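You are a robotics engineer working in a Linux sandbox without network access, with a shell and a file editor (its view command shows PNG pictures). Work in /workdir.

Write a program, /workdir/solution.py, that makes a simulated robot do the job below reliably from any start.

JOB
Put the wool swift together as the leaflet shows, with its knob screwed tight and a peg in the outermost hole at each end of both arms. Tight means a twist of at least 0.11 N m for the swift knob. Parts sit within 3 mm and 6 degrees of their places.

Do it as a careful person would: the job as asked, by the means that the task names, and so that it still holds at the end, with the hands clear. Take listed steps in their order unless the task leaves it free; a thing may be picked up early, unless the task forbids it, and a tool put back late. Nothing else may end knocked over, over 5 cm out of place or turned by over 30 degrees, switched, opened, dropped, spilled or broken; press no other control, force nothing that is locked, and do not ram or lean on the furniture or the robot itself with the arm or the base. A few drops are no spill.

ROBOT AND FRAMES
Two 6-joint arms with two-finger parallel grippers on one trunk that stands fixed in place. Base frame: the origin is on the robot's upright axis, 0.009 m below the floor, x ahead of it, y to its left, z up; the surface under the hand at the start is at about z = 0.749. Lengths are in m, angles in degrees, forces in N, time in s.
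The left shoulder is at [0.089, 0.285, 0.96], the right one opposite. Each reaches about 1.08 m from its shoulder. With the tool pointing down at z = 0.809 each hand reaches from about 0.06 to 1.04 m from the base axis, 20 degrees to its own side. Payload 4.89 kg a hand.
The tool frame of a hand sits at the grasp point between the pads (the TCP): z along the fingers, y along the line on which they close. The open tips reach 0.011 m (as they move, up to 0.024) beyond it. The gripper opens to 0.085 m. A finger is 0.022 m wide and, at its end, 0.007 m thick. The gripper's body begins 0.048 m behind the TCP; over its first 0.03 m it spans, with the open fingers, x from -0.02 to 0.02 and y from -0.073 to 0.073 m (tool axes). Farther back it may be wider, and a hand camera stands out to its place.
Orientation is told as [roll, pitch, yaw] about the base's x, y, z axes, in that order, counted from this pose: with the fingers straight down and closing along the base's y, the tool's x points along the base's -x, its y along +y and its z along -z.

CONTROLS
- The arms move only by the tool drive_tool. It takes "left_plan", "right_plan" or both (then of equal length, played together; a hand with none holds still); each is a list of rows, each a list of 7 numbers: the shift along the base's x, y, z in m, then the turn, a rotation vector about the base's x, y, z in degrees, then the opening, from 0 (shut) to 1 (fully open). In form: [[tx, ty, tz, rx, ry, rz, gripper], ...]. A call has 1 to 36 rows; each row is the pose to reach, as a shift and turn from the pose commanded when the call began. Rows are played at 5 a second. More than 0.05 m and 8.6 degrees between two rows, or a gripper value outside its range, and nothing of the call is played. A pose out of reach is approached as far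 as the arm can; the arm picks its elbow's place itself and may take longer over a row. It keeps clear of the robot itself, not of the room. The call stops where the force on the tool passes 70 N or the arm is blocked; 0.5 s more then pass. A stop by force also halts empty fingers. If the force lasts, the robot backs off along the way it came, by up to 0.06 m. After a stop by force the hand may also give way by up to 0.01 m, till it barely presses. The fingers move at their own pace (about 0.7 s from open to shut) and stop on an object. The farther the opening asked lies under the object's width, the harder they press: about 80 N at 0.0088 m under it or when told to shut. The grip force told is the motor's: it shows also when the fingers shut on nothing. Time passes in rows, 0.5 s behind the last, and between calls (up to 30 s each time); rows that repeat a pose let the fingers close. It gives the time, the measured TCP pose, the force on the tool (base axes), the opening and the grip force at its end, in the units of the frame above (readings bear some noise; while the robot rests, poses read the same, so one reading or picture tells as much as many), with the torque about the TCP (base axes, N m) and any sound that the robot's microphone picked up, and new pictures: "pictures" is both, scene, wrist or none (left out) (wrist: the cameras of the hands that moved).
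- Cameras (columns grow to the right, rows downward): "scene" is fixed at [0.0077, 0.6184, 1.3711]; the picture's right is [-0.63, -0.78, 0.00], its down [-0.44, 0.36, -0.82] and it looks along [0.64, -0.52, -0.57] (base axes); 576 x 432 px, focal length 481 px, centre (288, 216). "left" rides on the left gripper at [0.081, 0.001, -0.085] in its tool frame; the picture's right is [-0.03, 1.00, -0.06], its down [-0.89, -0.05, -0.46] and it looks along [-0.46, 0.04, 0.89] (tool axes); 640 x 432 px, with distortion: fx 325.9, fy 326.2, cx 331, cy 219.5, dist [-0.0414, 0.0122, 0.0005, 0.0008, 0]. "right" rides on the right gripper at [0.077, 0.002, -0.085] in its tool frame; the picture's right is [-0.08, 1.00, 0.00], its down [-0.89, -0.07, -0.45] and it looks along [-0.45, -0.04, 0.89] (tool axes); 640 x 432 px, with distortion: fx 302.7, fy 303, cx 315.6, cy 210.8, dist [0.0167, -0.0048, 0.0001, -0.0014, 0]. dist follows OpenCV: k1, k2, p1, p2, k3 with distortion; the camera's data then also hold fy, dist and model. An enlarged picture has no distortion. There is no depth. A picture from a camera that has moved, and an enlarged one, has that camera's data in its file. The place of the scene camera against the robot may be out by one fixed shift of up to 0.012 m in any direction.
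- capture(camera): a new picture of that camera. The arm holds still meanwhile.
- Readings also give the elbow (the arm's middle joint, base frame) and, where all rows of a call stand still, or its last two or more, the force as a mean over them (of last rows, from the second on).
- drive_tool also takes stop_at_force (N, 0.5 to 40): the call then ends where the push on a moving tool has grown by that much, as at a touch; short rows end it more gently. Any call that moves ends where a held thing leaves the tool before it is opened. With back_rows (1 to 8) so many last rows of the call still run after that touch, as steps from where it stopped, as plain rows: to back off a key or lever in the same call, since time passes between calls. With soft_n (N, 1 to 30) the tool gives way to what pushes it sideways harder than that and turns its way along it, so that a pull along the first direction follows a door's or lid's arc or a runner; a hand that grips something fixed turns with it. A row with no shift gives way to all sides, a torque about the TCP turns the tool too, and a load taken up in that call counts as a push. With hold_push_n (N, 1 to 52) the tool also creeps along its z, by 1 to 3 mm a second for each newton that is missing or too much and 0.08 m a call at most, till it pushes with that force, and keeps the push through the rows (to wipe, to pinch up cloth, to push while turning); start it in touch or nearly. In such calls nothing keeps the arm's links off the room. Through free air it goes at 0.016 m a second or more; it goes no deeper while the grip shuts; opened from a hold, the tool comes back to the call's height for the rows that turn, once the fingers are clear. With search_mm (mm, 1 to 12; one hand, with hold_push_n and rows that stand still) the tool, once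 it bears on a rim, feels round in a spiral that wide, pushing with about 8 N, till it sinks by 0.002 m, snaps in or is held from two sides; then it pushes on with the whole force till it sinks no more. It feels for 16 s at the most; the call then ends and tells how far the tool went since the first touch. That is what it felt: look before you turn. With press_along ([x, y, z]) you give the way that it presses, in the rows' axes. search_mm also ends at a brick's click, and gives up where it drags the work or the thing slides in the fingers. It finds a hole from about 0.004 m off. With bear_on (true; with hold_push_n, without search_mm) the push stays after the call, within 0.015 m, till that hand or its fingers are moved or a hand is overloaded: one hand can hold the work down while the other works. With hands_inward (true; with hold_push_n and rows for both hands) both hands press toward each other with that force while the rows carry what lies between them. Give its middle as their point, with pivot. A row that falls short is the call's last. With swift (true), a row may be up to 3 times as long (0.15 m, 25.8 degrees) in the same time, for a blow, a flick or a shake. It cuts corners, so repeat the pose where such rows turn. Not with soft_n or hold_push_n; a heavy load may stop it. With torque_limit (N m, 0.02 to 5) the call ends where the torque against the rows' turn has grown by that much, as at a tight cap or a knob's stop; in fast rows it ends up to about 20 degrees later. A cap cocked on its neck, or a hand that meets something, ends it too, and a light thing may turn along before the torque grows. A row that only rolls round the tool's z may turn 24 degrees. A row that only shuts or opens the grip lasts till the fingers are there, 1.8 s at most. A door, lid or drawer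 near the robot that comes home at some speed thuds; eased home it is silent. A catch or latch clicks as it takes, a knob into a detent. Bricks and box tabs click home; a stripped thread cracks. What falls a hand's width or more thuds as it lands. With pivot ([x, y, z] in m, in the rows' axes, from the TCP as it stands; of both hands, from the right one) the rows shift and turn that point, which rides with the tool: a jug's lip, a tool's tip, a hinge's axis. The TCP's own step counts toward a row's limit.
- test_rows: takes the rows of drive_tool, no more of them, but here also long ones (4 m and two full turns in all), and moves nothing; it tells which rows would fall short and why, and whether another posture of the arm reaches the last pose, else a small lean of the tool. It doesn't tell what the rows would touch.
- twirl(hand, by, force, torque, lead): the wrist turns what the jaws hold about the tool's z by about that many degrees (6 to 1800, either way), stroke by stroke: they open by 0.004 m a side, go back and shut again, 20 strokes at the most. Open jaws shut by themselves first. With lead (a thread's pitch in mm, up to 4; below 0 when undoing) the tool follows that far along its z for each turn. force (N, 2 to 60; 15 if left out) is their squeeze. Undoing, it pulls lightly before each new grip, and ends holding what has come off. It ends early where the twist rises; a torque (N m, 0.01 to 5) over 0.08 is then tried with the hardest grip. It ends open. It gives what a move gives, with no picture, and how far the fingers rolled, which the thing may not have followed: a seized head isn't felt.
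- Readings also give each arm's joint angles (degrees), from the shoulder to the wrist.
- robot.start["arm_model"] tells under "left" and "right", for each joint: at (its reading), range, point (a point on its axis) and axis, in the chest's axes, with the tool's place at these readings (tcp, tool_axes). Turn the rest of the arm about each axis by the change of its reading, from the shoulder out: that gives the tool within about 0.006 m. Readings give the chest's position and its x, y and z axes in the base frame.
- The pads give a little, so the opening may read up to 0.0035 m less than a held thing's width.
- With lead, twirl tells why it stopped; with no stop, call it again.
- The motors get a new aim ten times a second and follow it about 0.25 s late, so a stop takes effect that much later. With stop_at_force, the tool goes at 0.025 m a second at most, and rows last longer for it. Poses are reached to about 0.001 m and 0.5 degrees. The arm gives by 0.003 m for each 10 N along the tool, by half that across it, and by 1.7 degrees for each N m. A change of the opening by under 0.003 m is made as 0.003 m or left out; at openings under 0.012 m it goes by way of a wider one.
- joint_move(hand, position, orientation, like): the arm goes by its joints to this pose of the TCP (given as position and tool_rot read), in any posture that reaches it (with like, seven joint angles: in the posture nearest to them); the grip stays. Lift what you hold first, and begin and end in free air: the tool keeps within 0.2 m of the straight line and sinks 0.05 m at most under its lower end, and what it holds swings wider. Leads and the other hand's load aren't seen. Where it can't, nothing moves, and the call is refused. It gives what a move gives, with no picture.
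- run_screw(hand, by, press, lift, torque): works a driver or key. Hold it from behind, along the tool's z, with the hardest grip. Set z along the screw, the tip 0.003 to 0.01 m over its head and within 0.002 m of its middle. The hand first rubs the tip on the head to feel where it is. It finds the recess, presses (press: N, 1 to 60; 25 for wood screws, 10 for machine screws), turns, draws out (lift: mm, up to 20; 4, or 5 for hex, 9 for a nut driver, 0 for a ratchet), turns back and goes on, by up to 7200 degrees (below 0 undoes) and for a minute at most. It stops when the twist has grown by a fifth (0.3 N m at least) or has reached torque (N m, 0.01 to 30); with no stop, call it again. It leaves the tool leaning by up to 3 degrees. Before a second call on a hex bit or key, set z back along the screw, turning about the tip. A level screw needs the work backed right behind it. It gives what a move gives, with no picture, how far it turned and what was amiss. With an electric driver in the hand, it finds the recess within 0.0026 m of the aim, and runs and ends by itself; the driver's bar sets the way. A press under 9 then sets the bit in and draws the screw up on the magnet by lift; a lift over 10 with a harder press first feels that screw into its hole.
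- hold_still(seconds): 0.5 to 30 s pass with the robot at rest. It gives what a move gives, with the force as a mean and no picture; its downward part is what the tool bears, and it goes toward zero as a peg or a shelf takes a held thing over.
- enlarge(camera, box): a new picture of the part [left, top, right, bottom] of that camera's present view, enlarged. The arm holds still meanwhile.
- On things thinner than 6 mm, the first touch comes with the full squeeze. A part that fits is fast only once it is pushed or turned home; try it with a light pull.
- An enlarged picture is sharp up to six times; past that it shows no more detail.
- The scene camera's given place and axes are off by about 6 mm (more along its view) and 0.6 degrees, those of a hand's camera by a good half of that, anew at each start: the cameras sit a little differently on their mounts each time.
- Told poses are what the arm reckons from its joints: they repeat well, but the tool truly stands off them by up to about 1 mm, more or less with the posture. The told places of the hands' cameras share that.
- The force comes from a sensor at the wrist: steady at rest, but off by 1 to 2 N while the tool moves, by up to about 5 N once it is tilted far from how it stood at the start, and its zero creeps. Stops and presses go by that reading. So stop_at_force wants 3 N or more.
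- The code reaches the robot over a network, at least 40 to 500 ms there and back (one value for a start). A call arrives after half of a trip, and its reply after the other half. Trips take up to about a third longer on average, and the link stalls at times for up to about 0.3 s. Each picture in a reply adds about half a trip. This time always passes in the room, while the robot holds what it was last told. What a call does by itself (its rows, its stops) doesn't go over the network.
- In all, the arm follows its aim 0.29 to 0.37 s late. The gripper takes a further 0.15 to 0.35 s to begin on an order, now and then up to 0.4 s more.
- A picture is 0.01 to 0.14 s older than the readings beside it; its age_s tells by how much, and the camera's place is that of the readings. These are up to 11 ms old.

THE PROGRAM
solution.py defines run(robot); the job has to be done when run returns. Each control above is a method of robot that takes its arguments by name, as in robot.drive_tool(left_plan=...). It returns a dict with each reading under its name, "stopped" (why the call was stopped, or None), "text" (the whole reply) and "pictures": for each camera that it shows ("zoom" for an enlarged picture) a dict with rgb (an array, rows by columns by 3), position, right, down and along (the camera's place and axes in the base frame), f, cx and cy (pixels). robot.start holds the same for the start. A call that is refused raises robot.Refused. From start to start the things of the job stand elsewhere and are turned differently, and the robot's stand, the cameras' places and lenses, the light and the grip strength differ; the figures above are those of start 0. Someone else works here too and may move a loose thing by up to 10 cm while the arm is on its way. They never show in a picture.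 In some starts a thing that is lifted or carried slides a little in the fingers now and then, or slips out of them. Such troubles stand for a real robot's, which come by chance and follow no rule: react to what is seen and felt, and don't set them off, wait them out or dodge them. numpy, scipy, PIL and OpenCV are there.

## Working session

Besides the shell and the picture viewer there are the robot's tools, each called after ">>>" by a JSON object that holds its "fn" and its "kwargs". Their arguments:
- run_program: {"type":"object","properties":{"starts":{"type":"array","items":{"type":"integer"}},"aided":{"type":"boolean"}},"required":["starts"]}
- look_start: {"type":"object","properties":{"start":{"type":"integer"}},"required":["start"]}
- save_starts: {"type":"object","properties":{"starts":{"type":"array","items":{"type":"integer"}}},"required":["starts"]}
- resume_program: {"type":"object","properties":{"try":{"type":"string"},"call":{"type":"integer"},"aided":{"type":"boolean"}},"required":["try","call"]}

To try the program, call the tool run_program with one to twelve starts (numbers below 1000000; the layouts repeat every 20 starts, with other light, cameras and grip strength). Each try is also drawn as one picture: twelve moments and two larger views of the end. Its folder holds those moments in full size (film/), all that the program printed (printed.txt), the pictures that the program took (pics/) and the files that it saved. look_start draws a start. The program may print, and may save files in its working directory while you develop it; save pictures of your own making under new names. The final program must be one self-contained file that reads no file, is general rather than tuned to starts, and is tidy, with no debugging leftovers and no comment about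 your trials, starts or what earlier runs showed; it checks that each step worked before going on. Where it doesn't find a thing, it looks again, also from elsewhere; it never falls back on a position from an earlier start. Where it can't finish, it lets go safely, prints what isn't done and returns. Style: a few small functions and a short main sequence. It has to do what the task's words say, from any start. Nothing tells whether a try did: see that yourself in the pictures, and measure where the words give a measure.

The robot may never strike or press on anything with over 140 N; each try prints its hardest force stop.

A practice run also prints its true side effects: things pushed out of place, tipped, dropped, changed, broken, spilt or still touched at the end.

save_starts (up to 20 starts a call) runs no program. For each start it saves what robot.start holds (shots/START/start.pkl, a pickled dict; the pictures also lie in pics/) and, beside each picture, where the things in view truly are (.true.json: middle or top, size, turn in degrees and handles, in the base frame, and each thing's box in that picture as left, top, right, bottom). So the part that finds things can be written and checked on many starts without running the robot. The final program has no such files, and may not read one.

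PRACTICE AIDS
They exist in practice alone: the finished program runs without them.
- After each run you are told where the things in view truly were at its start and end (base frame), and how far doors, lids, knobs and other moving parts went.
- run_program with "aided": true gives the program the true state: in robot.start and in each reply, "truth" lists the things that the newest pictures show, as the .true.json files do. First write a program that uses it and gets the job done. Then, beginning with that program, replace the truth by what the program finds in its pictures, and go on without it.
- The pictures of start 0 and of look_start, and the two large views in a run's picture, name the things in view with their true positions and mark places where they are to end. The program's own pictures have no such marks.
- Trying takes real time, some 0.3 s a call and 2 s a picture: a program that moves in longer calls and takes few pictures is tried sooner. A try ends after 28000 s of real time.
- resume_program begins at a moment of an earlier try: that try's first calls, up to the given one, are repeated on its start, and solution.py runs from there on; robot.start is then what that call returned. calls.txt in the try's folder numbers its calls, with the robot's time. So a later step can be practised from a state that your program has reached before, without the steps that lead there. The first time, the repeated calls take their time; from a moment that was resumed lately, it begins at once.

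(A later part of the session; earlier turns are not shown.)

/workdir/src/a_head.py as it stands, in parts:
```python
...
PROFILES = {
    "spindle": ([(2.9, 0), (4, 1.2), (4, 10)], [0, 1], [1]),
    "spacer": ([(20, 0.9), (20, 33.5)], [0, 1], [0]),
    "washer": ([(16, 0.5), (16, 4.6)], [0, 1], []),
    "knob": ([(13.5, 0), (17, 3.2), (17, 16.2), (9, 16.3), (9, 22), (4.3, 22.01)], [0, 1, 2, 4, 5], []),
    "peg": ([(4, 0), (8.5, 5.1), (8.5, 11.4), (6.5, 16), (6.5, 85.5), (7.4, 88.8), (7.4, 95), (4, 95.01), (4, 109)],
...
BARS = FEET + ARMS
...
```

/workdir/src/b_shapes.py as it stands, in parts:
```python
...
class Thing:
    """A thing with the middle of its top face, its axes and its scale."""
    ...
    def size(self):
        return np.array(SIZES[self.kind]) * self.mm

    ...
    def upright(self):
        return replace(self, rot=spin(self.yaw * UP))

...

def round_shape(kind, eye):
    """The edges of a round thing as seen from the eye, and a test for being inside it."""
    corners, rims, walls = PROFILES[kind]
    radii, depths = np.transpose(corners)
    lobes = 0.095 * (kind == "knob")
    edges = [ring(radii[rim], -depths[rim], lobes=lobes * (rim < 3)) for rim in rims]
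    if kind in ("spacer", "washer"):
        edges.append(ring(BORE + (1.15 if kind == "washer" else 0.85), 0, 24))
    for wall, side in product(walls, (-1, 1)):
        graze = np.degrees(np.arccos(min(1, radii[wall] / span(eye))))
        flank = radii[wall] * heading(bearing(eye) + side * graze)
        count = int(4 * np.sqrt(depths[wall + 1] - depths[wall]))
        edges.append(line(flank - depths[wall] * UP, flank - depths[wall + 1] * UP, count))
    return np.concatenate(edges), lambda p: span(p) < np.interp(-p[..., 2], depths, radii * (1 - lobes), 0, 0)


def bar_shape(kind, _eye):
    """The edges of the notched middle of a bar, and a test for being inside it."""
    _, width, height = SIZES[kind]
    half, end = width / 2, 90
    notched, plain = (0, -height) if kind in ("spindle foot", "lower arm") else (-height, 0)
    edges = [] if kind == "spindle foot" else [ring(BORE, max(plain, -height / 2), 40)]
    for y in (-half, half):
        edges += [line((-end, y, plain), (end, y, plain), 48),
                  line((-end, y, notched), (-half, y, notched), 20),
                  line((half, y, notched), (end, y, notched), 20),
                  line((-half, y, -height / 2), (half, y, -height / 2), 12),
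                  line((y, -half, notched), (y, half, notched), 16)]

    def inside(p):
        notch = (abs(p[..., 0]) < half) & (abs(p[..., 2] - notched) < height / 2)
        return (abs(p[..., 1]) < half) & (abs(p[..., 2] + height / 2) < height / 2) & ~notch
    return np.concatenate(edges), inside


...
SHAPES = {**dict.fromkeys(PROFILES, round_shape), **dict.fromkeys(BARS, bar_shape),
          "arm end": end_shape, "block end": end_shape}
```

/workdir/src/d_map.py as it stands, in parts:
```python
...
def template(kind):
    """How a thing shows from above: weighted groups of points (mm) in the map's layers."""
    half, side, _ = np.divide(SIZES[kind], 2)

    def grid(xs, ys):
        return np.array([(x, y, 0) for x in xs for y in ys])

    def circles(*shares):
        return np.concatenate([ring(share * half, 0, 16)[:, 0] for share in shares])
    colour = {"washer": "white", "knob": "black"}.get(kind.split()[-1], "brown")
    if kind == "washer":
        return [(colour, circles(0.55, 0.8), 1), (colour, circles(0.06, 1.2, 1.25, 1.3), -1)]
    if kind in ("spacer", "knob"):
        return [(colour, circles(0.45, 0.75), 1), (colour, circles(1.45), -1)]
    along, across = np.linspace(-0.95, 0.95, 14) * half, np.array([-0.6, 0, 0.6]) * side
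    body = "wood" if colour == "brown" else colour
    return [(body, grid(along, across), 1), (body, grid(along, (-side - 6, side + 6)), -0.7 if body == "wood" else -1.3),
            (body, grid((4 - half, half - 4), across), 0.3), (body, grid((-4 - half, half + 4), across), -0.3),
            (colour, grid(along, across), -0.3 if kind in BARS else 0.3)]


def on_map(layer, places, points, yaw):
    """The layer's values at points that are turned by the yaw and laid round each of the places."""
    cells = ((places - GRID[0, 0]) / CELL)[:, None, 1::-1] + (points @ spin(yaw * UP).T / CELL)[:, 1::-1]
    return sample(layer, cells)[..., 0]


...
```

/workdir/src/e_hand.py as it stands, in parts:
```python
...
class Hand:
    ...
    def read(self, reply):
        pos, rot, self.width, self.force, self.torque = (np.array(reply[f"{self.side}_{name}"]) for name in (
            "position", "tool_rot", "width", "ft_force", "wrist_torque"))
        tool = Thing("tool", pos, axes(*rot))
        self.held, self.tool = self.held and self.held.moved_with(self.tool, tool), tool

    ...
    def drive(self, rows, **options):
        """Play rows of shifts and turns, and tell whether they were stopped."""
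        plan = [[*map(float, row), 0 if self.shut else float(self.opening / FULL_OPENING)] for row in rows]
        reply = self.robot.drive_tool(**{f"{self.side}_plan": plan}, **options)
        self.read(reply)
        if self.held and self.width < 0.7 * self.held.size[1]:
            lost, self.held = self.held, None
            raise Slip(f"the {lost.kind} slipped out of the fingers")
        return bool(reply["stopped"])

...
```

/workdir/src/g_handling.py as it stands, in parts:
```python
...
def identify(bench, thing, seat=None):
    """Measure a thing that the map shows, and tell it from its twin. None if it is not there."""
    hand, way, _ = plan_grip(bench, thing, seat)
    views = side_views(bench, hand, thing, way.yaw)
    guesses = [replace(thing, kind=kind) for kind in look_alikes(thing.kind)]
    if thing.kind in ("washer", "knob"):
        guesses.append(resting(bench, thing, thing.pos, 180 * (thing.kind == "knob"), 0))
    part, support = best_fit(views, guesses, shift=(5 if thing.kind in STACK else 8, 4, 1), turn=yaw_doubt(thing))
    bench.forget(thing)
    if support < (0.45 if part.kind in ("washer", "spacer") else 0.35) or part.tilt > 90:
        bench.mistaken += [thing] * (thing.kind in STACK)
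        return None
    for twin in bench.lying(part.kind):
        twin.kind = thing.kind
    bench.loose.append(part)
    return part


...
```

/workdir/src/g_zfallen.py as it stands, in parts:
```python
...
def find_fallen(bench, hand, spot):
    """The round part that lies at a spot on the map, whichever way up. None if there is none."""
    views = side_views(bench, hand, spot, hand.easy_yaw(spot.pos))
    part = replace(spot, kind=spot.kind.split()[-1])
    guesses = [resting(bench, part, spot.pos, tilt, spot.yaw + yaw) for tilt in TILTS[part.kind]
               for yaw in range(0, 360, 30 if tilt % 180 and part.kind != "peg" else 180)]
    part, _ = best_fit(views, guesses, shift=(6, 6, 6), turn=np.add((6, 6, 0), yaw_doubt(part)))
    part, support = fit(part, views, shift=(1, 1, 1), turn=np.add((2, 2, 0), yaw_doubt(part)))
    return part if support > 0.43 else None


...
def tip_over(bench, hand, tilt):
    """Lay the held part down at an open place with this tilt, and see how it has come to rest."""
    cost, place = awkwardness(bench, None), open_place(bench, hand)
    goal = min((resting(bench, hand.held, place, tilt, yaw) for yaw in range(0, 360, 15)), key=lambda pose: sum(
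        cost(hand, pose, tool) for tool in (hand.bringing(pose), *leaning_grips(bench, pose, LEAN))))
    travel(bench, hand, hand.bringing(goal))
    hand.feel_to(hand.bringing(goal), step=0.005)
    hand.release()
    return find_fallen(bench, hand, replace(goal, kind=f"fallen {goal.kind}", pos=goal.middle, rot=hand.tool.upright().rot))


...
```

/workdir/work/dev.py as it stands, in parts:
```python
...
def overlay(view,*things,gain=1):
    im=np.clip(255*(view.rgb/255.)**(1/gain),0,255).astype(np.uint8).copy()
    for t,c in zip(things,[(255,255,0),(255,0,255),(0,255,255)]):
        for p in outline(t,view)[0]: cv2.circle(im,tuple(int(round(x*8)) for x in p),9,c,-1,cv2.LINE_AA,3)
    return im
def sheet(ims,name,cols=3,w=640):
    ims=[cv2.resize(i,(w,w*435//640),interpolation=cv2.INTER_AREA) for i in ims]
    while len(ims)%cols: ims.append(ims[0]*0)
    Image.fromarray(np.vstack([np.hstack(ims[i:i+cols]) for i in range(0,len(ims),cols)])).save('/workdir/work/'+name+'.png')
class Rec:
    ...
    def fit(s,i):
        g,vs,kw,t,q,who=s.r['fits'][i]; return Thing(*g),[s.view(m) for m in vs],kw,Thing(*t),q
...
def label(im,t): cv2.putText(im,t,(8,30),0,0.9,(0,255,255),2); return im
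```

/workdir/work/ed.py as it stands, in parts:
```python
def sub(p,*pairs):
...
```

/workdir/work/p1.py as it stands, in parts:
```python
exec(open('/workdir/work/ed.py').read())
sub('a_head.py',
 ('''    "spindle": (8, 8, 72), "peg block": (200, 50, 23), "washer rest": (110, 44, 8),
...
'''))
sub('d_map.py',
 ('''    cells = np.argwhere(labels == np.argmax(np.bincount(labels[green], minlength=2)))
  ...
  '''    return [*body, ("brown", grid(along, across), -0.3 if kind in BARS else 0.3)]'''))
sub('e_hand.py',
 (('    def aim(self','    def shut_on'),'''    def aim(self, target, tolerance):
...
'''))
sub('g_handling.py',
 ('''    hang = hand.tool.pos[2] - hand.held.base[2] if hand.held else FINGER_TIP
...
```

```bash
cd /workdir && for d in runs/039_*; do echo -n "${d##*t}: "; for k in spacer knob washer; do grep "TRUTH swift $k" $d/log.txt | awk '{t=$8; if (t>5 && t!=p) printf "%s%s ", substr($3,1,1), t; p=t}'; done; echo; done; grep -B6 -A3 "was blocked" runs/039_start5001/log.txt | head -5; grep -n "stopped" runs/039_start5001/log.txt | cut -c1-260; for s in 5003 5006; do awk '/== find_fallen/{p=1} p' runs/039_start$s/log.txt | grep -v "q=0\.[0-3]" | grep -v "TRUTH swift \(peg\|arm\|sp\|cr\)" | cut -c1-150 | head -42; done
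```

```text
5001: 
5002: 
5003: 
5004: 
5005: 
5006: 
5007: 
5008: 
80:  74  134.4 r n=6 [ 0.6356 -0.1709  0.8892] [-0.1, 0.2, 3.8] w31.2 F [ 0.4  0.7 -0.2] Tz -0.01  stopped in row 6 (right hand): the held thing left the tool; the commanded pose is now the measured one
== find_fallen left fallen washer call 152
 153  321.7 l n=11 [0.737  0.2403 0.9052] [0.2, 0.1, 1.8] w47.5 F [-0.7  0.   0.2] Tz -0.04  
 155  324.4 l n=5 [0.7324 0.3743 0.9049] [-0.2, 0.0, 1.5] w47.5 F [-0.3 -0.1 -0.2] Tz -0.02  
  FIT 33 washer n=2 q=0.43 [0.7254 0.3014 0.7551] d [ 1.4 -6.8  6.2] r [ 6.1 -2.8  0. ] yaw 23.8 s 0.992
  FIT 34 washer n=2 q=0.47 [0.7255 0.3014 0.7548] d [-1.6  6.8  5.9] r [-7.5  2.   0. ] yaw -156.2 s 0.992
  FIT 36 washer n=2 q=0.40 [0.725  0.301  0.7548] d [-1.6 -6.6  0.4] r [4.  3.7 0. ] yaw 54.1 s 0.992
  FIT 37 washer n=2 q=0.95 [0.7257 0.3008 0.7549] d [-4.4 -5.   1.8] r [9.7 3.1 0. ] yaw 84.2 s 0.992
  FIT 38 washer n=2 q=0.94 [0.7257 0.3008 0.7549] d [-5.9 -1.5  2.5] r [-2.   1.3  0. ] yaw 113.9 s 0.992
  FIT 39 washer n=2 q=0.94 [0.7257 0.3008 0.755 ] d [-5.7  2.5  2.4] r [-13.2   5.   -0. ] yaw 143.3 s 0.992
  FIT 50 washer n=2 q=0.48 [0.7259 0.3013 0.7534] d [-7.9 -1.9  0.2] r [-3.4 16.8  0. ] yaw 113.3 s 0.992
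  FIT 71 washer n=2 q=0.95 [0.7257 0.3008 0.7549] d [ 0. -0. -0.] r [ 0.1  0.1 -0. ] yaw 84.2 s 0.992
== stand_up left washer call 156
== take_fallen left washer 0 call 156
 157  336.4 l n=16 [0.726  0.3014 0.9048] [0.0, -0.2, 109.0] w47.5 F [-0.7  0.6 -0.1] Tz -0.03  
 158  342.6 l n=26 [0.7251 0.3019 0.7824] [0.0, 0.3, 109.0] w47.5 F [-1.  -1.1  0.1] Tz -0.03 {'stop_at_force': 5} 
 159  344.8 l n=5 [0.7254 0.3018 0.7706] [0.1, -0.2, 108.5] w47.5 F [-0.5  0.2  0.9] Tz 0.0 {'stop_at_force': 5} 
 160  347.0 l n=4 [0.7255 0.3018 0.7708] [0.1, -0.2, 108.5] w31.9 F [-0.3  0.1  1.1] Tz 0.0  
== tip_over left 0 call 160
 161  349.6 l n=7 [0.7253 0.3017 0.9112] [0.1, -0.2, 108.5] w31.9 F [-0.4  0.4  0.6] Tz -0.03  
 162  354.7 l n=20 [0.7273 0.5522 0.9122] [-0.2, 20.9, -38.1] w31.9 F [-1.3 -0.9 -0.6] Tz -0.12  
 163  356.5 l n=4 [0.7277 0.5903 0.9116] [-0.2, 23.5, -59.8] w31.9 F [-0.9 -0.4 -0.1] Tz -0.1  
 164  363.5 l n=31 [0.7281 0.5894 0.7702] [0.3, 23.5, -60.1] w31.9 F [-1.3  0.   2.6] Tz -0.09 {'stop_at_force': 5} stopped in row 31 (left hand): the
 165  365.7 l n=4 [0.7281 0.5894 0.7703] [0.3, 23.5, -60.1] w47.5 F [-1.1  0.1  1.6] Tz -0.08  
== find_fallen left fallen washer call 165
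 166  368.1 l n=7 [0.7278 0.5891 0.9044] [0.3, 23.5, -60.1] w47.5 F [-1.4 -0.1  0.2] Tz -0.1  
 167  371.8 l n=13 [0.7627 0.5337 0.9053] [0.0, -0.2, 26.0] w47.5 F [-0.4  0.7 -0.3] Tz -0.05  
 169  374.4 l n=5 [0.6979 0.6648 0.9049] [0.1, 0.2, 25.9] w47.5 F [-0.5  0.4 -0.2] Tz -0.03  
  FIT 72 washer n=2 q=0.89 [0.7248 0.5965 0.7493] d [-0.   0.9  0.4] r [ 0.4 -0.1 -0. ] yaw -60.1 s 0.992
  FIT 73 washer n=2 q=0.89 [0.7248 0.5965 0.7493] d [ 0.  -0.9  0.4] r [-0.4  0.1  0. ] yaw 119.9 s 0.992
  FIT 74 washer n=2 q=0.45 [0.7245 0.5969 0.7491] d [-2.1  0.9 -5.7] r [ 2.6  8.3 -0.1] yaw -60.0 s 0.992
  FIT 75 washer n=2 q=0.41 [0.7241 0.5967 0.7494] d [-1.7  0.6 -5.6] r [ 1.9  5.7 -0.1] yaw -30.1 s 0.992
  FIT 76 washer n=2 q=0.43 [0.7239 0.5963 0.7495] d [-1.5  0.3 -5.6] r [ 2.9  4.  -0.1] yaw -0.1 s 0.992
  FIT 77 washer n=2 q=0.52 [0.724  0.596  0.7495] d [-1.5 -0.  -5.5] r [-0.   4.1  0. ] yaw 29.9 s 0.992
  FIT 78 washer n=2 q=0.41 [0.7244 0.5958 0.7493] d [-1.5 -0.4 -5.8] r [-1.  3.  0.] yaw 59.9 s 0.992
  FIT 79 washer n=2 q=0.46 [0.7246 0.5958 0.7494] d [-1.7 -0.6 -5.6] r [-3.   6.4  0.2] yaw 89.9 s 0.992
  FIT 80 washer n=2 q=0.52 [0.725  0.5959 0.7491] d [-2.2 -0.8 -5.6] r [-2.6  9.1  0.1] yaw 119.8 s 0.992
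  FIT 81 washer n=2 q=0.45 [0.7252 0.596  0.7493] d [-2.4 -0.6 -5.3] r [-2.4 10.2  0.2] yaw 149.9 s 0.992
  FIT 82 washer n=2 q=0.45 [0.7252 0.5964 0.7495] d [-2.5 -0.4 -5.1] r [-0.6 13.3  0.1] yaw 179.9 s 0.992
  FIT 83 washer n=2 q=0.56 [0.725  0.5966 0.7494] d [-2.6 -0.  -5.1] r [-0.1 15.5 -0.1] yaw -150.2 s 0.992
  FIT 84 washer n=2 q=0.40 [0.7249 0.5969 0.7496] d [-2.5  0.3 -5. ] r [ 1.4 13.2  0. ] yaw -119.9 s 0.992
  FIT 85 washer n=2 q=0.46 [0.7247 0.5971 0.7492] d [-2.5  0.7 -5.3] r [ 2.8  9.5 -0.1] yaw -90.0 s 0.992
  FIT 110 washer n=2 q=0.89 [0.7248 0.5965 0.7493] d [ 0. -0. -0.] r [ 0. -0.  0.] yaw -60.1 s 0.992
== find_fallen right fallen knob call 146
 147  303.6 r n=5 [ 0.8145 -0.2186  0.9067] [0.2, 0.0, 10.0] w47.3 F [0.2 0.6 0. ] Tz -0.02  
 149  306.0 r n=5 [ 0.7891 -0.0876  0.9064] [-0.3, -0.1, 10.0] w47.3 F [-0.6  0.2  0.1] Tz 0.0  
  FIT 34 knob n=2 q=0.53 [ 0.795  -0.1636  0.7585] d [-0.2 -0.5 -0.8] r [ 2.6 -2.7  0.3] yaw -61.3 s 1.009
  FIT 40 knob n=2 q=0.48 [ 0.7808 -0.147   0.7624] d [ 3.8 -1.9  0.3] r [0.5 5.7 4.5] yaw -18.0 s 1.009
  FIT 45 knob n=2 q=0.56 [ 0.795  -0.1636  0.7585] d [ 0.  -0.1 -0. ] r [ 0.1 -0.   0.5] yaw -71.9 s 1.009
== stand_up right knob call 150
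== take_fallen right knob 0 call 150
 151  314.9 r n=17 [ 0.7889 -0.1548  0.9057] [0.1, -0.2, 126.9] w47.3 F [0.7 0.4 0.6] Tz -0.01  
 152  320.9 r n=25 [ 0.7886 -0.1546  0.787 ] [0.2, 0.3, 126.8] w47.3 F [-0.3  0.6  1. ] Tz -0.01 {'stop_at_force': 5} 
 153  323.0 r n=6 [ 0.7877 -0.1548  0.7747] [-0.2, 0.0, 126.5] w47.3 F [0.3 0.2 0.1] Tz -0.02 {'stop_at_force': 5} 
 154  325.4 r n=4 [ 0.7877 -0.1549  0.7748] [-0.2, 0.0, 126.5] w30.7 F [0.2 0.7 0.3] Tz -0.02  
== tip_over right 37.73913621997113 call 154
 155  327.9 r n=7 [ 0.788  -0.1548  0.9114] [-0.1, 0.0, 126.5] w30.7 F [-0.4  0.3  0.4] Tz -0.02  
 156  332.9 r n=20 [ 0.7233 -0.291   0.9106] [-0.3, 36.6, -18.1] w30.7 F [ 2.  -0.5  0.1] Tz 0.02  
 157  336.1 r n=11 [ 0.6895 -0.359   0.911 ] [-0.1, 54.9, -89.9] w30.7 F [ 2.6 -1.3  0.1] Tz 0.2  
 158  343.1 r n=30 [ 0.6905 -0.3589  0.7692] [-0.2, 54.9, -90.3] w30.7 F [ 2.5 -1.8  0.3] Tz 0.19 {'stop_at_force': 5} 
 159  345.3 r n=4 [ 0.6905 -0.3589  0.7692] [-0.2, 54.9, -90.3] w46.8 F [ 2.4 -1.8  0.6] Tz 0.19  
== find_fallen right fallen knob call 159
 160  347.6 r n=7 [ 0.6905 -0.3589  0.9067] [-0.1, 54.9, -90.3] w46.8 F [ 2.9 -1.4 -0.6] Tz 0.25  
 161  351.5 r n=15 [ 0.6948 -0.4162  0.906 ] [-0.3, 0.0, -5.4] w46.8 F [0.1 1.1 0.3] Tz -0.02  
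 163  353.9 r n=5 [ 0.7072 -0.2778  0.9059] [0.1, 0.3, -5.4] w46.8 F [ 0.3  0.4 -0.2] Tz -0.02  
  FIT 46 knob n=2 q=0.47 [ 0.6905 -0.3582  0.7647] d [12.2  0.5 -0.5] r [ 1.  -0.1  0.3] yaw -90.0 s 1.009
  FIT 47 knob n=2 q=0.41 [ 0.6907 -0.3584  0.7648] d [-12.4  -0.8  -0.4] r [-0.  -0.8 -0.1] yaw 89.6 s 1.009
  FIT 62 knob n=2 q=0.45 [ 0.6905 -0.3582  0.7647] d [ 0. -0. -0.] r [ 0.1  0.1 -0. ] yaw -90.1 s 1.009
 165  360.8 r n=5 [ 0.7022 -0.4265  0.9064] [0.2, -0.1, 0.0] w46.8 F [0.1 0.5 0.6] Tz -0.01  
 167  363.1 r n=5 [ 0.7034 -0.2901  0.9061] [0.0, -0.1, 0.0] w46.8 F [-0.1  0.2 -0.1] Tz -0.01  
  FIT 63 knob n=2 q=0.59 [ 0.6907 -0.3584  0.7651] d [0.2 0.3 0.4] r [ 0.   0.  -0.5] yaw -90.6 s 1.009
 169  366.3 r n=6 [ 0.703  -0.2901  1.0299] [0.0, -0.1, 0.0] w46.8 F [-0.2  0.4  0. ] Tz -0.01  
 170  369.7 r n=12 [ 0.4201 -0.6002  1.0801] [0.1, -0.1, 0.0] w46.8 F [0.2 0.8 0.5] Tz -0.01  
 171  373.8 l n=15 [0.9167 0.4473 1.0368] [0.0, 0.1, 89.7] w48.8 F [-0.2  0.  -0.8] Tz 0.02  
 173  376.4 l n=6 [0.7368 0.449  1.0368] [-0.2, 0.1, 90.1] w48.4 F [ 0.1 -0.1 -1.3] Tz 0.04  
  FIT 65 washer n=2 q=0.88 [0.8439 0.4765 0.7652] d [-1.1  0.5  1. ] r [0. 0. 0.] yaw -0.1 s 1.009
 175  380.5 l n=11 [0.8186 0.3496 0.9065] [0.2, -0.1, 15.7] w48.8 F [-0.5  0.6 -0.2] Tz 0.03  
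 177  382.8 l n=5 [0.7821 0.4811 0.9059] [-0.1, 0.0, 15.8] w48.8 F [-0.3  0.5 -1. ] Tz 0.01  
  FIT 68 washer n=2 q=0.76 [0.7926 0.4123 0.7477] d [ 3.7  0.3 -0.3] r [0. 0. 0.] yaw 0.0 s 1.009
 179  385.7 l n=6 [0.7823 0.4811 1.0303] [-0.1, -0.1, 15.8] w48.8 F [-0.1  0.5 -1.4] Tz -0.01  
 180  388.8 l n=11 [0.42   0.6002 1.0803] [0.0, 0.1, -0.2] w48.8 F [-0.3 -0.2 -1.1] Tz 0.01  
```

```bash
cd /workdir && cat > /tmp/a.py <<'E'
exec(open('/workdir/work/dev.py').read())
ims=[]
def crop(im): h,w=im.shape[:2]; return im[h//6:-h//6,w//6:-w//6].copy()
for run in sorted(glob.glob('/workdir/runs/039_*')):
    R=Rec(run); idx=[i for i,f in enumerate(R.r['fits']) if f[0][0]=='knob' and f[2]['shift']==(5,4,1)]
    print(run[-4:],[round(R.r['fits'][i][4],2) for i in idx])
    g,vs,kw,t,q=R.fit(idx[2]); ims.append(label(crop(overlay(vs[0],gain=1.8)),run[-4:]))
R=Rec('039_start5006'); g,vs,kw,t,q=R.fit(45)
ims+=[crop(overlay(v,*x,gain=1.8)) for x in ([],[t]) for v in vs]
sheet(ims,'o',4,420)
E
python /tmp/a.py | sed 's/np.float64//g'
```

```text
5001 [(0.54), (0.15), (0.58), (0.25)]
5002 [(0.6), (0.21), (0.61), (0.2)]
5003 [(0.47), (0.22), (0.49), (0.16)]
5004 [(0.6), (0.16), (0.59), (0.25)]
5005 [(0.64), (0.19), (0.64), (0.2)]
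5006 [(0.59), (0.25), (0.25), (0.2), (0.59), (0.29)]
5007 [(0.6), (0.23), (0.63), (0.18)]
5008 [(0.58), (0.2), (0.54), (0.24)]
```

View /workdir/work/o.png

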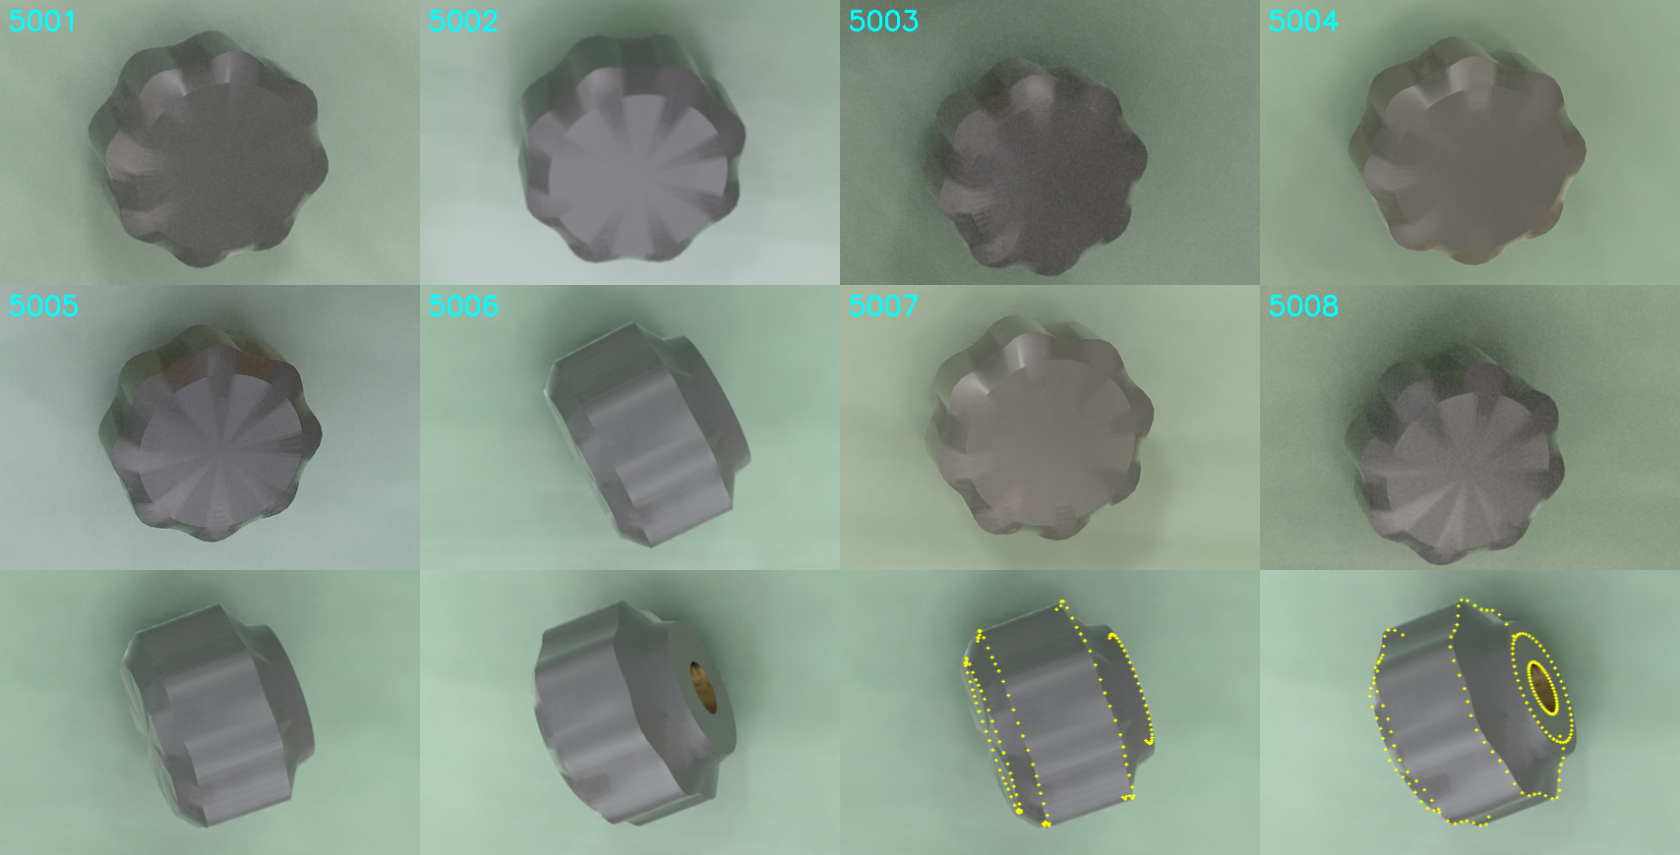

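```bash
cd /workdir && cat > /tmp/a.py <<'E'
exec(open('/workdir/work/dev.py').read())
import inspect as _i
src=open('/workdir/src/b_shapes.py').read(); src=src[src.index('def round_shape'):src.index('def bar_shape')]
R=Rec('039_start5006'); side=R.fit(45)
ups=[]
for run in sorted(glob.glob('/workdir/runs/039_*')):
    R=Rec(run); ups.append(R.fit([i for i,f in enumerate(R.r['fits']) if f[0][0]=='knob'][0]))
def prof(top=13.5,hub=10.5,bore=4,d1=3.2,d2=16.2): PROFILES['knob']=([(top,0),(17,d1),(17,d2),(hub,18.5),(hub,22),(bore,22.01)],[0,1,2,4,5],[])
for hub in (9.5,10,10.5,11):
    for bore in (3.6,4):
        prof(hub=hub,bore=bore); print(hub,bore,round(fit(side[3],side[1],shift=(1,1,1),turn=(2,2,3))[1],2),end=' | ')
print()
for cond in ('rim < 3','rim in (1, 2)'):
    exec(src.replace('rim < 3',cond)); SHAPES['knob']=round_shape
    for top in (12,12.4,12.8,13.2,13.6):
        prof(top=top); print(cond,top,np.round([fit(u[3],u[1],shift=(1,1,1),turn=(0,0,3))[1] for u in ups],2))
E
python /tmp/a.py
```

```text
9.5 3.6 0.58 | 9.5 4 0.61 | 10 3.6 0.6 | 10 4 0.62 | 10.5 3.6 0.63 | 10.5 4 0.66 | 11 3.6 0.65 | 11 4 0.74 | 
rim < 3 12 [0.48 0.48 0.45 0.53 0.52 0.48 0.5  0.48]
rim < 3 12.4 [0.49 0.48 0.44 0.51 0.52 0.48 0.49 0.48]
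rim < 3 12.8 [0.47 0.48 0.45 0.5  0.51 0.49 0.5  0.47]
rim < 3 13.2 [0.5  0.48 0.47 0.58 0.57 0.5  0.5  0.5 ]
rim < 3 13.6 [0.55 0.61 0.47 0.59 0.66 0.62 0.62 0.61]
rim in (1, 2) 12 [0.48 0.48 0.45 0.52 0.52 0.48 0.49 0.48]
rim in (1, 2) 12.4 [0.47 0.48 0.45 0.5  0.52 0.48 0.49 0.48]
rim in (1, 2) 12.8 [0.6  0.58 0.47 0.67 0.69 0.55 0.59 0.61]
rim in (1, 2) 13.2 [0.67 0.79 0.57 0.78 0.82 0.79 0.75 0.76]
rim in (1, 2) 13.6 [0.52 0.53 0.47 0.6  0.57 0.56 0.57 0.5 ]
```

```bash
cd /workdir && cat > /tmp/e.py <<'E'
exec(open('/workdir/work/ed.py').read())
sub('a_head.py',('[(13.5, 0), (17, 3.2), (17, 16.2), (9, 16.3), (9, 22), (4.3, 22.01)]','[(13.1, 0), (17, 3.2), (17, 16.2), (11, 18), (11, 22), (4, 22.01)]'))
sub('b_shapes.py',('lobes=lobes * (rim < 3))','lobes=lobes * (radii[rim] == radii.max()))'))
sub('g_handling.py',('support < (0.45 if part.kind in ("washer", "spacer") else 0.35) or','support < (0.35 if part.kind in BARS else 0.43) or'))
sub('g_zfallen.py',('support > 0.43','support > 0.48'),
 ('''    return find_fallen(bench, hand, replace(goal, kind=f"fallen {goal.kind}", pos=goal.middle, rot=hand.tool.upright().rot))
''','''    return find_fallen(bench, hand, Thing(f"fallen {goal.kind}", goal.middle, hand.tool.upright().rot, goal.scale))
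'''))
sub('e_hand.py',('if self.held and self.width < 0.7 * self.held.size[1]:','if self.held and (self.width < 0.7 * self.held.size[1] or "left the tool" in str(reply["stopped"])):'))
sub('d_map.py',(('    body = "wood" if colour','def on_map'),'''    body, beside = ("wood", -0.7) if colour == "brown" else (colour, -1.3)
    return [(body, grid(along, across), 1), (body, grid(along, (-side - 6, side + 6)), beside),
            (body, grid((4 - half, half - 4), across), 0.3), (body, grid((-4 - half, half + 4), across), -0.3),
            (colour, grid(along, across), -0.3 if kind in BARS else 0.3)]


'''))
E
python /tmp/e.py && sh build.sh && python work/names.py && (cat work/drop_hook.py; echo '_drops = ["peg"]') >> solution.py
```

```text
1410 solution.py
undefined set()
unused set() {'_eye', '_'}
long [1354, 1355, 1363, 1398, 1402, 1408, 1410]
```

>>> {"fn": "run_program", "kwargs": {"starts": [5024,5058,5002,5036,5012,5001,5013,5014,5015,5016,5019,5020], "aided": true}}

```text
start 5024: the program ran to its end; ended at 1329 s after 640 calls; force stops 0; side effects: none; picture: runs/040_start5024/film.png
truly, at the start (base frame, m): 
truly, at the end (base frame, m): swift spindle foot middle [0.548, 0.0, 0.782], turned -41.0 degrees; swift cross foot middle [0.548, 0.0, 0.745], turned 50.0 degrees; swift spacer middle [0.549, 0.0, 0.772], turned -88.0 degrees; swift arm middle [0.549, 0.0, 0.803], turned -175.0 degrees; swift arm middle [0.549, 0.0, 0.803], turned 95.0 degrees; swift washer middle [0.548, 0.0, 0.813], turned 69.0 degrees; swift peg middle [0.742, 0.016, 0.851], turned 171.0 degrees; swift peg middle [0.355, -0.017, 0.851], turned 18.0 degrees; swift peg middle [0.531, 0.193, 0.851], turned -176.0 degrees; swift peg middle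 [0.566, -0.194, 0.851], turned 143.0 degrees; swift knob middle [0.548, 0.0, 0.829], turned -31.0 degrees; swift peg block middle [0.67, -0.213, 0.746], turned -128.0 degrees; washer rest middle [0.797, 0.355, 0.745], turned -77.0 degrees
(dropped peg)
Trouble: the peg slipped out of the fingers.
calls 640 real 1533 s cpu 64

start 5058: the program ran to its end; ended at 2352 s after 1084 calls; force stops 0; side effects: none; picture: runs/040_start5058/film.png
truly, at the start (base frame, m): 
truly, at the end (base frame, m): swift spindle foot middle [0.609, -0.064, 0.796], turned -33.0 degrees; swift cross foot middle [0.609, -0.064, 0.758], turned -122.0 degrees; swift spacer middle [0.61, -0.064, 0.787], turned -23.0 degrees; swift arm middle [0.61, -0.064, 0.819], turned -166.0 degrees; swift arm middle [0.61, -0.064, 0.818], turned 104.0 degrees; swift washer middle [0.61, -0.064, 0.83], turned -123.0 degrees; swift peg middle [0.562, 0.134, 0.869], turned 179.0 degrees; swift peg middle [0.808, -0.015, 0.869], turned -121.0 degrees; swift peg middle [0.659, -0.261, 0.869], turned 179.0 degrees; swift peg middle [0.827, -0.215, 0.814], turned 31.0 degrees; swift knob middle [0.609, -0.064, 0.846], turned 59.0 degrees; washer rest middle [0.831, 0.402, 0.758], turned -111.0 degrees
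Trouble: the spindle foot slipped out of the fingers.
Trouble: the knob was not seen where it should be.
(dropped peg)
Trouble: the peg slipped out of the fingers.
Trouble: the right hand met something on its way down.
Trouble: the peg slipped out of the fingers.
Trouble: the fingers did not close on the peg.
Trouble: the fingers did not close on the peg.
Trouble: the fingers did not close on the peg.
Not done:
- set all four pegs
calls 1084 real 2207 s cpu 134

start 5002: the program ran to its end; ended at 2023 s after 926 calls; force stops 0; side effects: none; picture: runs/040_start5002/film.png
truly, at the start (base frame, m): 
truly, at the end (base frame, m): swift spindle foot middle [0.682, -0.142, 0.797], turned 122.0 degrees; swift cross foot middle [0.682, -0.142, 0.758], turned 33.0 degrees; swift spacer middle [0.683, -0.142, 0.787], turned 43.0 degrees; swift arm middle [0.682, -0.143, 0.819], turned -12.0 degrees; swift arm middle [0.682, -0.143, 0.819], turned 77.0 degrees; swift washer middle [0.683, -0.142, 0.83], turned 29.0 degrees; swift peg middle [0.887, 0.028, 0.756], turned 7.0 degrees; swift peg middle [0.713, -0.258, 0.756], turned -143.0 degrees; swift peg middle [0.637, -0.343, 0.87], turned -178.0 degrees; swift peg middle [0.698, -0.421, 0.756], turned 58.0 degrees; swift knob middle [0.682, -0.142, 0.847], turned -3.0 degrees
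415 sound thud, thud
(dropped peg)
Trouble: the peg slipped out of the fingers.
Trouble: the fingers did not close on the peg.
Trouble: the fingers did not close on the peg.
Trouble: the fingers did not close on the peg.
Trouble: the fingers did not close on the peg.
Trouble: the fingers did not close on the peg.
Trouble: the fingers did not close on the peg.
Trouble: the fingers did not close on the peg.
Not done:
- set all four pegs
calls 926 real 2000 s cpu 121

start 5036: the program ran to its end; ended at 1881 s after 991 calls; force stops 0; side effects: sw peg0 was dropped, not set down; picture: runs/040_start5036/film.png
truly, at the start (base frame, m): 
truly, at the end (base frame, m): swift spindle foot middle [0.643, -0.079, 0.794], turned 58.0 degrees; swift cross foot middle [0.643, -0.079, 0.758], turned -32.0 degrees; swift spacer middle [0.643, -0.079, 0.785], turned 112.0 degrees; swift arm middle [0.643, -0.079, 0.815], turned 103.0 degrees; swift arm middle [0.643, -0.079, 0.815], turned -167.0 degrees; swift washer middle [0.643, -0.08, 0.826], turned 84.0 degrees; swift peg middle [0.673, -0.391, 0.767], turned 71.0 degrees; swift peg middle [0.83, -0.037, 0.863], turned -30.0 degrees; swift peg middle [0.457, -0.122, 0.863], turned -39.0 degrees; swift peg middle [0.686, -0.266, 0.863], turned 128.0 degrees; swift knob middle [0.643, -0.079, 0.841], turned 136.0 degrees; swift peg block middle [0.727, -0.467, 0.76], turned -97.0 degrees; washer rest middle [0.76, 0.15, 0.759], turned -123.0 degrees; wool swift leaflet middle [0.986, -0.249, 0.872], turned -98.0 degrees
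Trouble: the cross foot was not seen where it should be.
(dropped peg)
Trouble: the peg slipped out of the fingers.
Trouble: no peg was seen.
Trouble: no peg was seen.
Trouble: no peg was seen.
Trouble: no peg was seen.
Trouble: no peg was seen.
Trouble: no peg was seen.
Not done:
- set all four pegs
calls 991 real 1988 s cpu 160

start 5012: the program ran to its end; ended at 1320 s after 695 calls; force stops 0; side effects: none; picture: runs/040_start5012/film.png
truly, at the start (base frame, m): 
truly, at the end (base frame, m): swift spindle foot middle [0.534, -0.232, 0.785], turned 131.0 degrees; swift cross foot middle [0.534, -0.232, 0.752], turned 42.0 degrees; swift spacer middle [0.534, -0.232, 0.777], turned -131.0 degrees; swift arm middle [0.534, -0.232, 0.804], turned 177.0 degrees; swift arm middle [0.534, -0.232, 0.804], turned -92.0 degrees; swift washer middle [0.534, -0.232, 0.814], turned 66.0 degrees; swift peg middle [0.711, -0.24, 0.849], turned 172.0 degrees; swift peg middle [0.358, -0.223, 0.849], turned -49.0 degrees; swift peg middle [0.527, -0.409, 0.849], turned 176.0 degrees; swift peg middle [0.542, -0.055, 0.848], turned 103.0 degrees; swift knob middle [0.534, -0.232, 0.828], turned -22.0 degrees; washer rest middle [0.763, 0.164, 0.752], turned -84.0 degrees; swift peg block middle [0.716, -0.494, 0.753], turned -134.0 degrees; wool swift leaflet middle [0.961, -0.178, 0.868], turned -94.0 degrees
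171 sound thud
Trouble: the washer slipped out of the fingers.
Trouble: the washer slipped out of the fingers.
(dropped peg)
Trouble: the peg slipped out of the fingers.
calls 695 real 1546 s cpu 73

start 5001: the program ran to its end; ended at 1274 s after 664 calls; force stops 0; side effects: none; picture: runs/040_start5001/film.png
truly, at the start (base frame, m): 
truly, at the end (base frame, m): swift spindle foot middle [0.604, -0.232, 0.795], turned 130.0 degrees; swift cross foot middle [0.604, -0.232, 0.756], turned -139.0 degrees; swift spacer middle [0.604, -0.232, 0.785], turned -11.0 degrees; swift arm middle [0.604, -0.232, 0.817], turned 176.0 degrees; swift arm middle [0.604, -0.232, 0.817], turned 86.0 degrees; swift washer middle [0.604, -0.232, 0.828], turned -157.0 degrees; swift peg middle [0.401, -0.219, 0.868], turned -110.0 degrees; swift peg middle [0.807, -0.246, 0.868], turned 62.0 degrees; swift peg middle [0.618, -0.029, 0.868], turned -116.0 degrees; swift peg middle [0.591, -0.435, 0.868], turned -77.0 degrees; swift knob middle [0.604, -0.232, 0.844], turned -80.0 degrees; swift peg block middle [0.798, -0.085, 0.758], turned -78.0 degrees; washer rest middle [0.713, 0.467, 0.757], turned -109.0 degrees
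316 sound thud
Trouble: the washer slipped out of the fingers.
(dropped peg)
Trouble: the peg slipped out of the fingers.
calls 664 real 1422 s cpu 66

start 5013: the program ran to its end; ended at 1927 s after 999 calls; force stops 0; side effects: none; picture: runs/040_start5013/film.png
truly, at the start (base frame, m): 
truly, at the end (base frame, m): swift spindle foot middle [0.62, 0.007, 0.777], turned 142.0 degrees; swift cross foot middle [0.62, 0.007, 0.742], turned -127.0 degrees; swift spacer middle [0.62, 0.008, 0.768], turned 61.0 degrees; swift arm middle [0.62, 0.007, 0.797], turned -172.0 degrees; swift arm middle [0.62, 0.007, 0.797], turned 98.0 degrees; swift washer middle [0.62, 0.008, 0.807], turned -87.0 degrees; swift peg middle [0.815, -0.059, 0.798], turned 45.0 degrees; swift peg middle [0.648, -0.176, 0.843], turned 173.0 degrees; swift peg middle [0.593, 0.191, 0.843], turned 22.0 degrees; swift peg middle [0.804, 0.035, 0.843], turned -52.0 degrees; swift knob middle [0.62, 0.007, 0.822], turned 154.0 degrees; washer rest middle [0.8, 0.529, 0.742], turned -84.0 degrees
Trouble: the cross foot slipped out of the fingers.
(dropped peg)
Trouble: the peg slipped out of the fingers.
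Trouble: no peg was seen.
Trouble: no peg was seen.
Trouble: no peg was seen.
Trouble: no peg was seen.
Trouble: no peg was seen.
Trouble: no peg was seen.
Not done:
- set all four pegs
calls 999 real 1907 s cpu 144

start 5014: the program ran to its end; ended at 1801 s after 1024 calls; force stops 0; side effects: none; picture: runs/040_start5014/film.png
truly, at the start (base frame, m): 
truly, at the end (base frame, m): swift spindle foot middle [0.635, -0.001, 0.775], turned 98.0 degrees; swift cross foot middle [0.635, -0.001, 0.741], turned 9.0 degrees; swift spacer middle [0.635, -0.002, 0.766], turned -59.0 degrees; swift arm middle [0.635, -0.001, 0.795], turned -37.0 degrees; swift arm middle [0.635, -0.001, 0.794], turned 54.0 degrees; swift washer middle [0.635, -0.002, 0.804], turned 52.0 degrees; swift peg middle [0.808, -0.151, 0.752], turned 85.0 degrees; swift peg middle [0.742, 0.144, 0.839], turned -172.0 degrees; swift peg middle [0.529, -0.146, 0.839], turned -141.0 degrees; swift peg middle [0.78, -0.108, 0.839], turned 9.0 degrees; swift knob middle [0.635, -0.001, 0.819], turned 80.0 degrees; swift peg block middle [0.745, -0.212, 0.742], turned -99.0 degrees; washer rest middle [0.696, 0.393, 0.741], turned -51.0 degrees
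(dropped peg)
Trouble: the peg slipped out of the fingers.
Trouble: no peg was seen.
Trouble: no peg was seen.
Trouble: no peg was seen.
Trouble: no peg was seen.
Trouble: no peg was seen.
Trouble: no peg was seen.
Trouble: no peg was seen.
Not done:
- set all four pegs
calls 1024 real 1975 s cpu 162

start 5015: the program ran to its end; ended at 1592 s after 824 calls; force stops 0; side effects: none; picture: runs/040_start5015/film.png
truly, at the start (base frame, m): 
truly, at the end (base frame, m): swift spindle foot middle [0.651, -0.048, 0.795], turned -146.0 degrees; swift cross foot middle [0.651, -0.048, 0.757], turned -55.0 degrees; swift spacer middle [0.651, -0.048, 0.785], turned 43.0 degrees; swift arm middle [0.65, -0.048, 0.816], turned -100.0 degrees; swift arm middle [0.65, -0.048, 0.816], turned 170.0 degrees; swift washer middle [0.651, -0.048, 0.827], turned 10.0 degrees; swift peg middle [0.836, -0.192, 0.755], turned -21.0 degrees; swift peg middle [0.475, -0.482, 0.765], turned -85.0 degrees; swift peg middle [0.507, -0.566, 0.812], turned -81.0 degrees; swift peg middle [0.549, -0.652, 0.755], turned 63.0 degrees; swift knob middle [0.651, -0.048, 0.842], turned 114.0 degrees; swift peg block middle [0.522, -0.545, 0.759], turned -126.0 degrees; wool swift leaflet middle [0.905, -0.369, 0.875], turned -104.0 degrees; washer rest middle [0.82, 0.07, 0.758], turned -91.0 degrees
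Trouble: the cross foot slipped out of the fingers.
(dropped peg)
Trouble: the peg slipped out of the fingers.
Trouble: the arm end was not seen where it should be.
Trouble: the arm end was not seen where it should be.
624 sound thud
Trouble: the peg slipped out of the fingers.
Trouble: the arm end was not seen where it should be.
Trouble: the arm end was not seen where it should be.
Trouble: the arm end was not seen where it should be.
Not done:
- set all four pegs
calls 824 real 1641 s cpu 95

start 5016: the program ran to its end; ended at 1246 s after 601 calls; force stops 0; side effects: none; picture: runs/040_start5016/film.png
truly, at the start (base frame, m): 
truly, at the end (base frame, m): swift spindle foot middle [0.651, -0.143, 0.794], turned 35.0 degrees; swift cross foot middle [0.651, -0.143, 0.758], turned -54.0 degrees; swift spacer middle [0.651, -0.143, 0.785], turned 135.0 degrees; swift arm middle [0.651, -0.143, 0.815], turned 81.0 degrees; swift arm middle [0.651, -0.143, 0.815], turned 171.0 degrees; swift washer middle [0.65, -0.143, 0.826], turned 59.0 degrees; swift peg middle [0.84, -0.174, 0.863], turned 160.0 degrees; swift peg middle [0.62, -0.332, 0.863], turned -153.0 degrees; swift peg middle [0.682, 0.046, 0.863], turned 106.0 degrees; swift knob middle [0.651, -0.143, 0.841], turned 129.0 degrees; swift peg block middle [0.727, -0.467, 0.76], turned -97.0 degrees; washer rest middle [0.76, 0.15, 0.759], turned -123.0 degrees; wool swift leaflet middle [0.986, -0.249, 0.872], turned -98.0 degrees
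(dropped peg)
Trouble: the peg slipped out of the fingers.
calls 601 real 1372 s cpu 62

start 5019: the program ran to its end; ended at 2109 s after 1039 calls; force stops 0; side effects: none; picture: runs/040_start5019/film.png
truly, at the start (base frame, m): 
truly, at the end (base frame, m): swift spindle foot middle [0.586, -0.198, 0.785], turned 39.0 degrees; swift cross foot middle [0.586, -0.198, 0.751], turned 129.0 degrees; swift spacer middle [0.586, -0.198, 0.777], turned 62.0 degrees; swift arm middle [0.586, -0.198, 0.805], turned -48.0 degrees; swift arm middle [0.586, -0.198, 0.805], turned -138.0 degrees; swift washer middle [0.586, -0.198, 0.815], turned -140.0 degrees; swift peg middle [0.768, -0.39, 0.761], turned 163.0 degrees; swift peg middle [0.466, -0.063, 0.85], turned -153.0 degrees; swift peg middle [0.488, -0.371, 0.749], turned 41.0 degrees; swift peg middle [0.707, -0.334, 0.85], turned 28.0 degrees; swift knob middle [0.586, -0.198, 0.829], turned 22.0 degrees; washer rest middle [0.755, 0.248, 0.751], turned -65.0 degrees
Trouble: the cross foot slipped out of the fingers.
463 sound thud
(dropped peg)
Trouble: the peg slipped out of the fingers.
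Trouble: the arm end was not seen where it should be.
Trouble: the fallen peg lies too close to the swift.
Trouble: the fallen peg lies too close to the swift.
Trouble: the fallen peg lies too close to the swift.
Trouble: the fallen peg lies too close to the swift.
Trouble: the fallen peg lies too close to the swift.
Not done:
- set all four pegs
calls 1039 real 2190 s cpu 142

start 5020: the program ran to its end; ended at 2097 s after 989 calls; force stops 0; side effects: none; picture: runs/040_start5020/film.png
truly, at the start (base frame, m): swift spindle foot middle [0.688, 0.1, 0.794], turned -26.0 degrees; swift cross foot middle [0.519, -0.234, 0.759], turned -66.0 degrees; swift spacer middle [0.565, 0.293, 0.765], turned -63.0 degrees; swift arm middle [0.518, 0.228, 0.757], turned -87.0 degrees; swift arm middle [0.431, 0.226, 0.757], turned -77.0 degrees; swift washer middle [0.67, 0.458, 0.767], turned 47.0 degrees; swift washer middle [0.713, 0.418, 0.767], turned -151.0 degrees; swift peg middle [0.72, -0.071, 0.81], turned 72.0 degrees; swift peg middle [0.742, -0.115, 0.81], turned 171.0 degrees; swift peg middle [0.764, -0.159, 0.81], turned 30.0 degrees; swift peg middle [0.785, -0.202, 0.81], turned -33.0 degrees; swift knob middle [0.448, -0.024, 0.76], turned -113.0 degrees; washer rest middle [0.691, 0.438, 0.759], turned -43.0 degrees; swift peg block middle [0.753, -0.137, 0.76], turned -64.0 degrees; wool swift leaflet middle [0.933, 0.201, 0.889], turned -77.0 degrees
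truly, at the end (base frame, m): swift spindle foot middle [0.587, -0.208, 0.794], turned -67.0 degrees; swift cross foot middle [0.587, -0.208, 0.759], turned 23.0 degrees; swift spacer middle [0.588, -0.208, 0.785], turned -115.0 degrees; swift arm middle [0.587, -0.208, 0.814], turned 159.0 degrees; swift arm middle [0.588, -0.208, 0.814], turned -111.0 degrees; swift washer middle [0.588, -0.208, 0.824], turned 9.0 degrees; swift peg middle [0.656, -0.035, 0.861], turned 85.0 degrees; swift peg middle [0.755, -0.108, 0.817], turned 160.0 degrees; swift peg middle [0.52, -0.382, 0.86], turned 43.0 degrees; swift peg middle [0.761, -0.276, 0.86], turned 69.0 degrees; swift knob middle [0.587, -0.208, 0.839], turned 87.0 degrees; washer rest middle [0.691, 0.438, 0.759], turned -43.0 degrees; swift peg block middle [0.753, -0.137, 0.76], turned -64.0 degrees; wool swift leaflet middle [0.933, 0.201, 0.889], turned -77.0 degrees
(dropped peg)
Trouble: the peg slipped out of the fingers.
Trouble: no peg was seen.
Trouble: no peg was seen.
Trouble: no peg was seen.
Trouble: no peg was seen.
Trouble: no peg was seen.
Trouble: no peg was seen.
Trouble: no peg was seen.
Not done:
- set all four pegs
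calls 989 real 2131 s cpu 159
```

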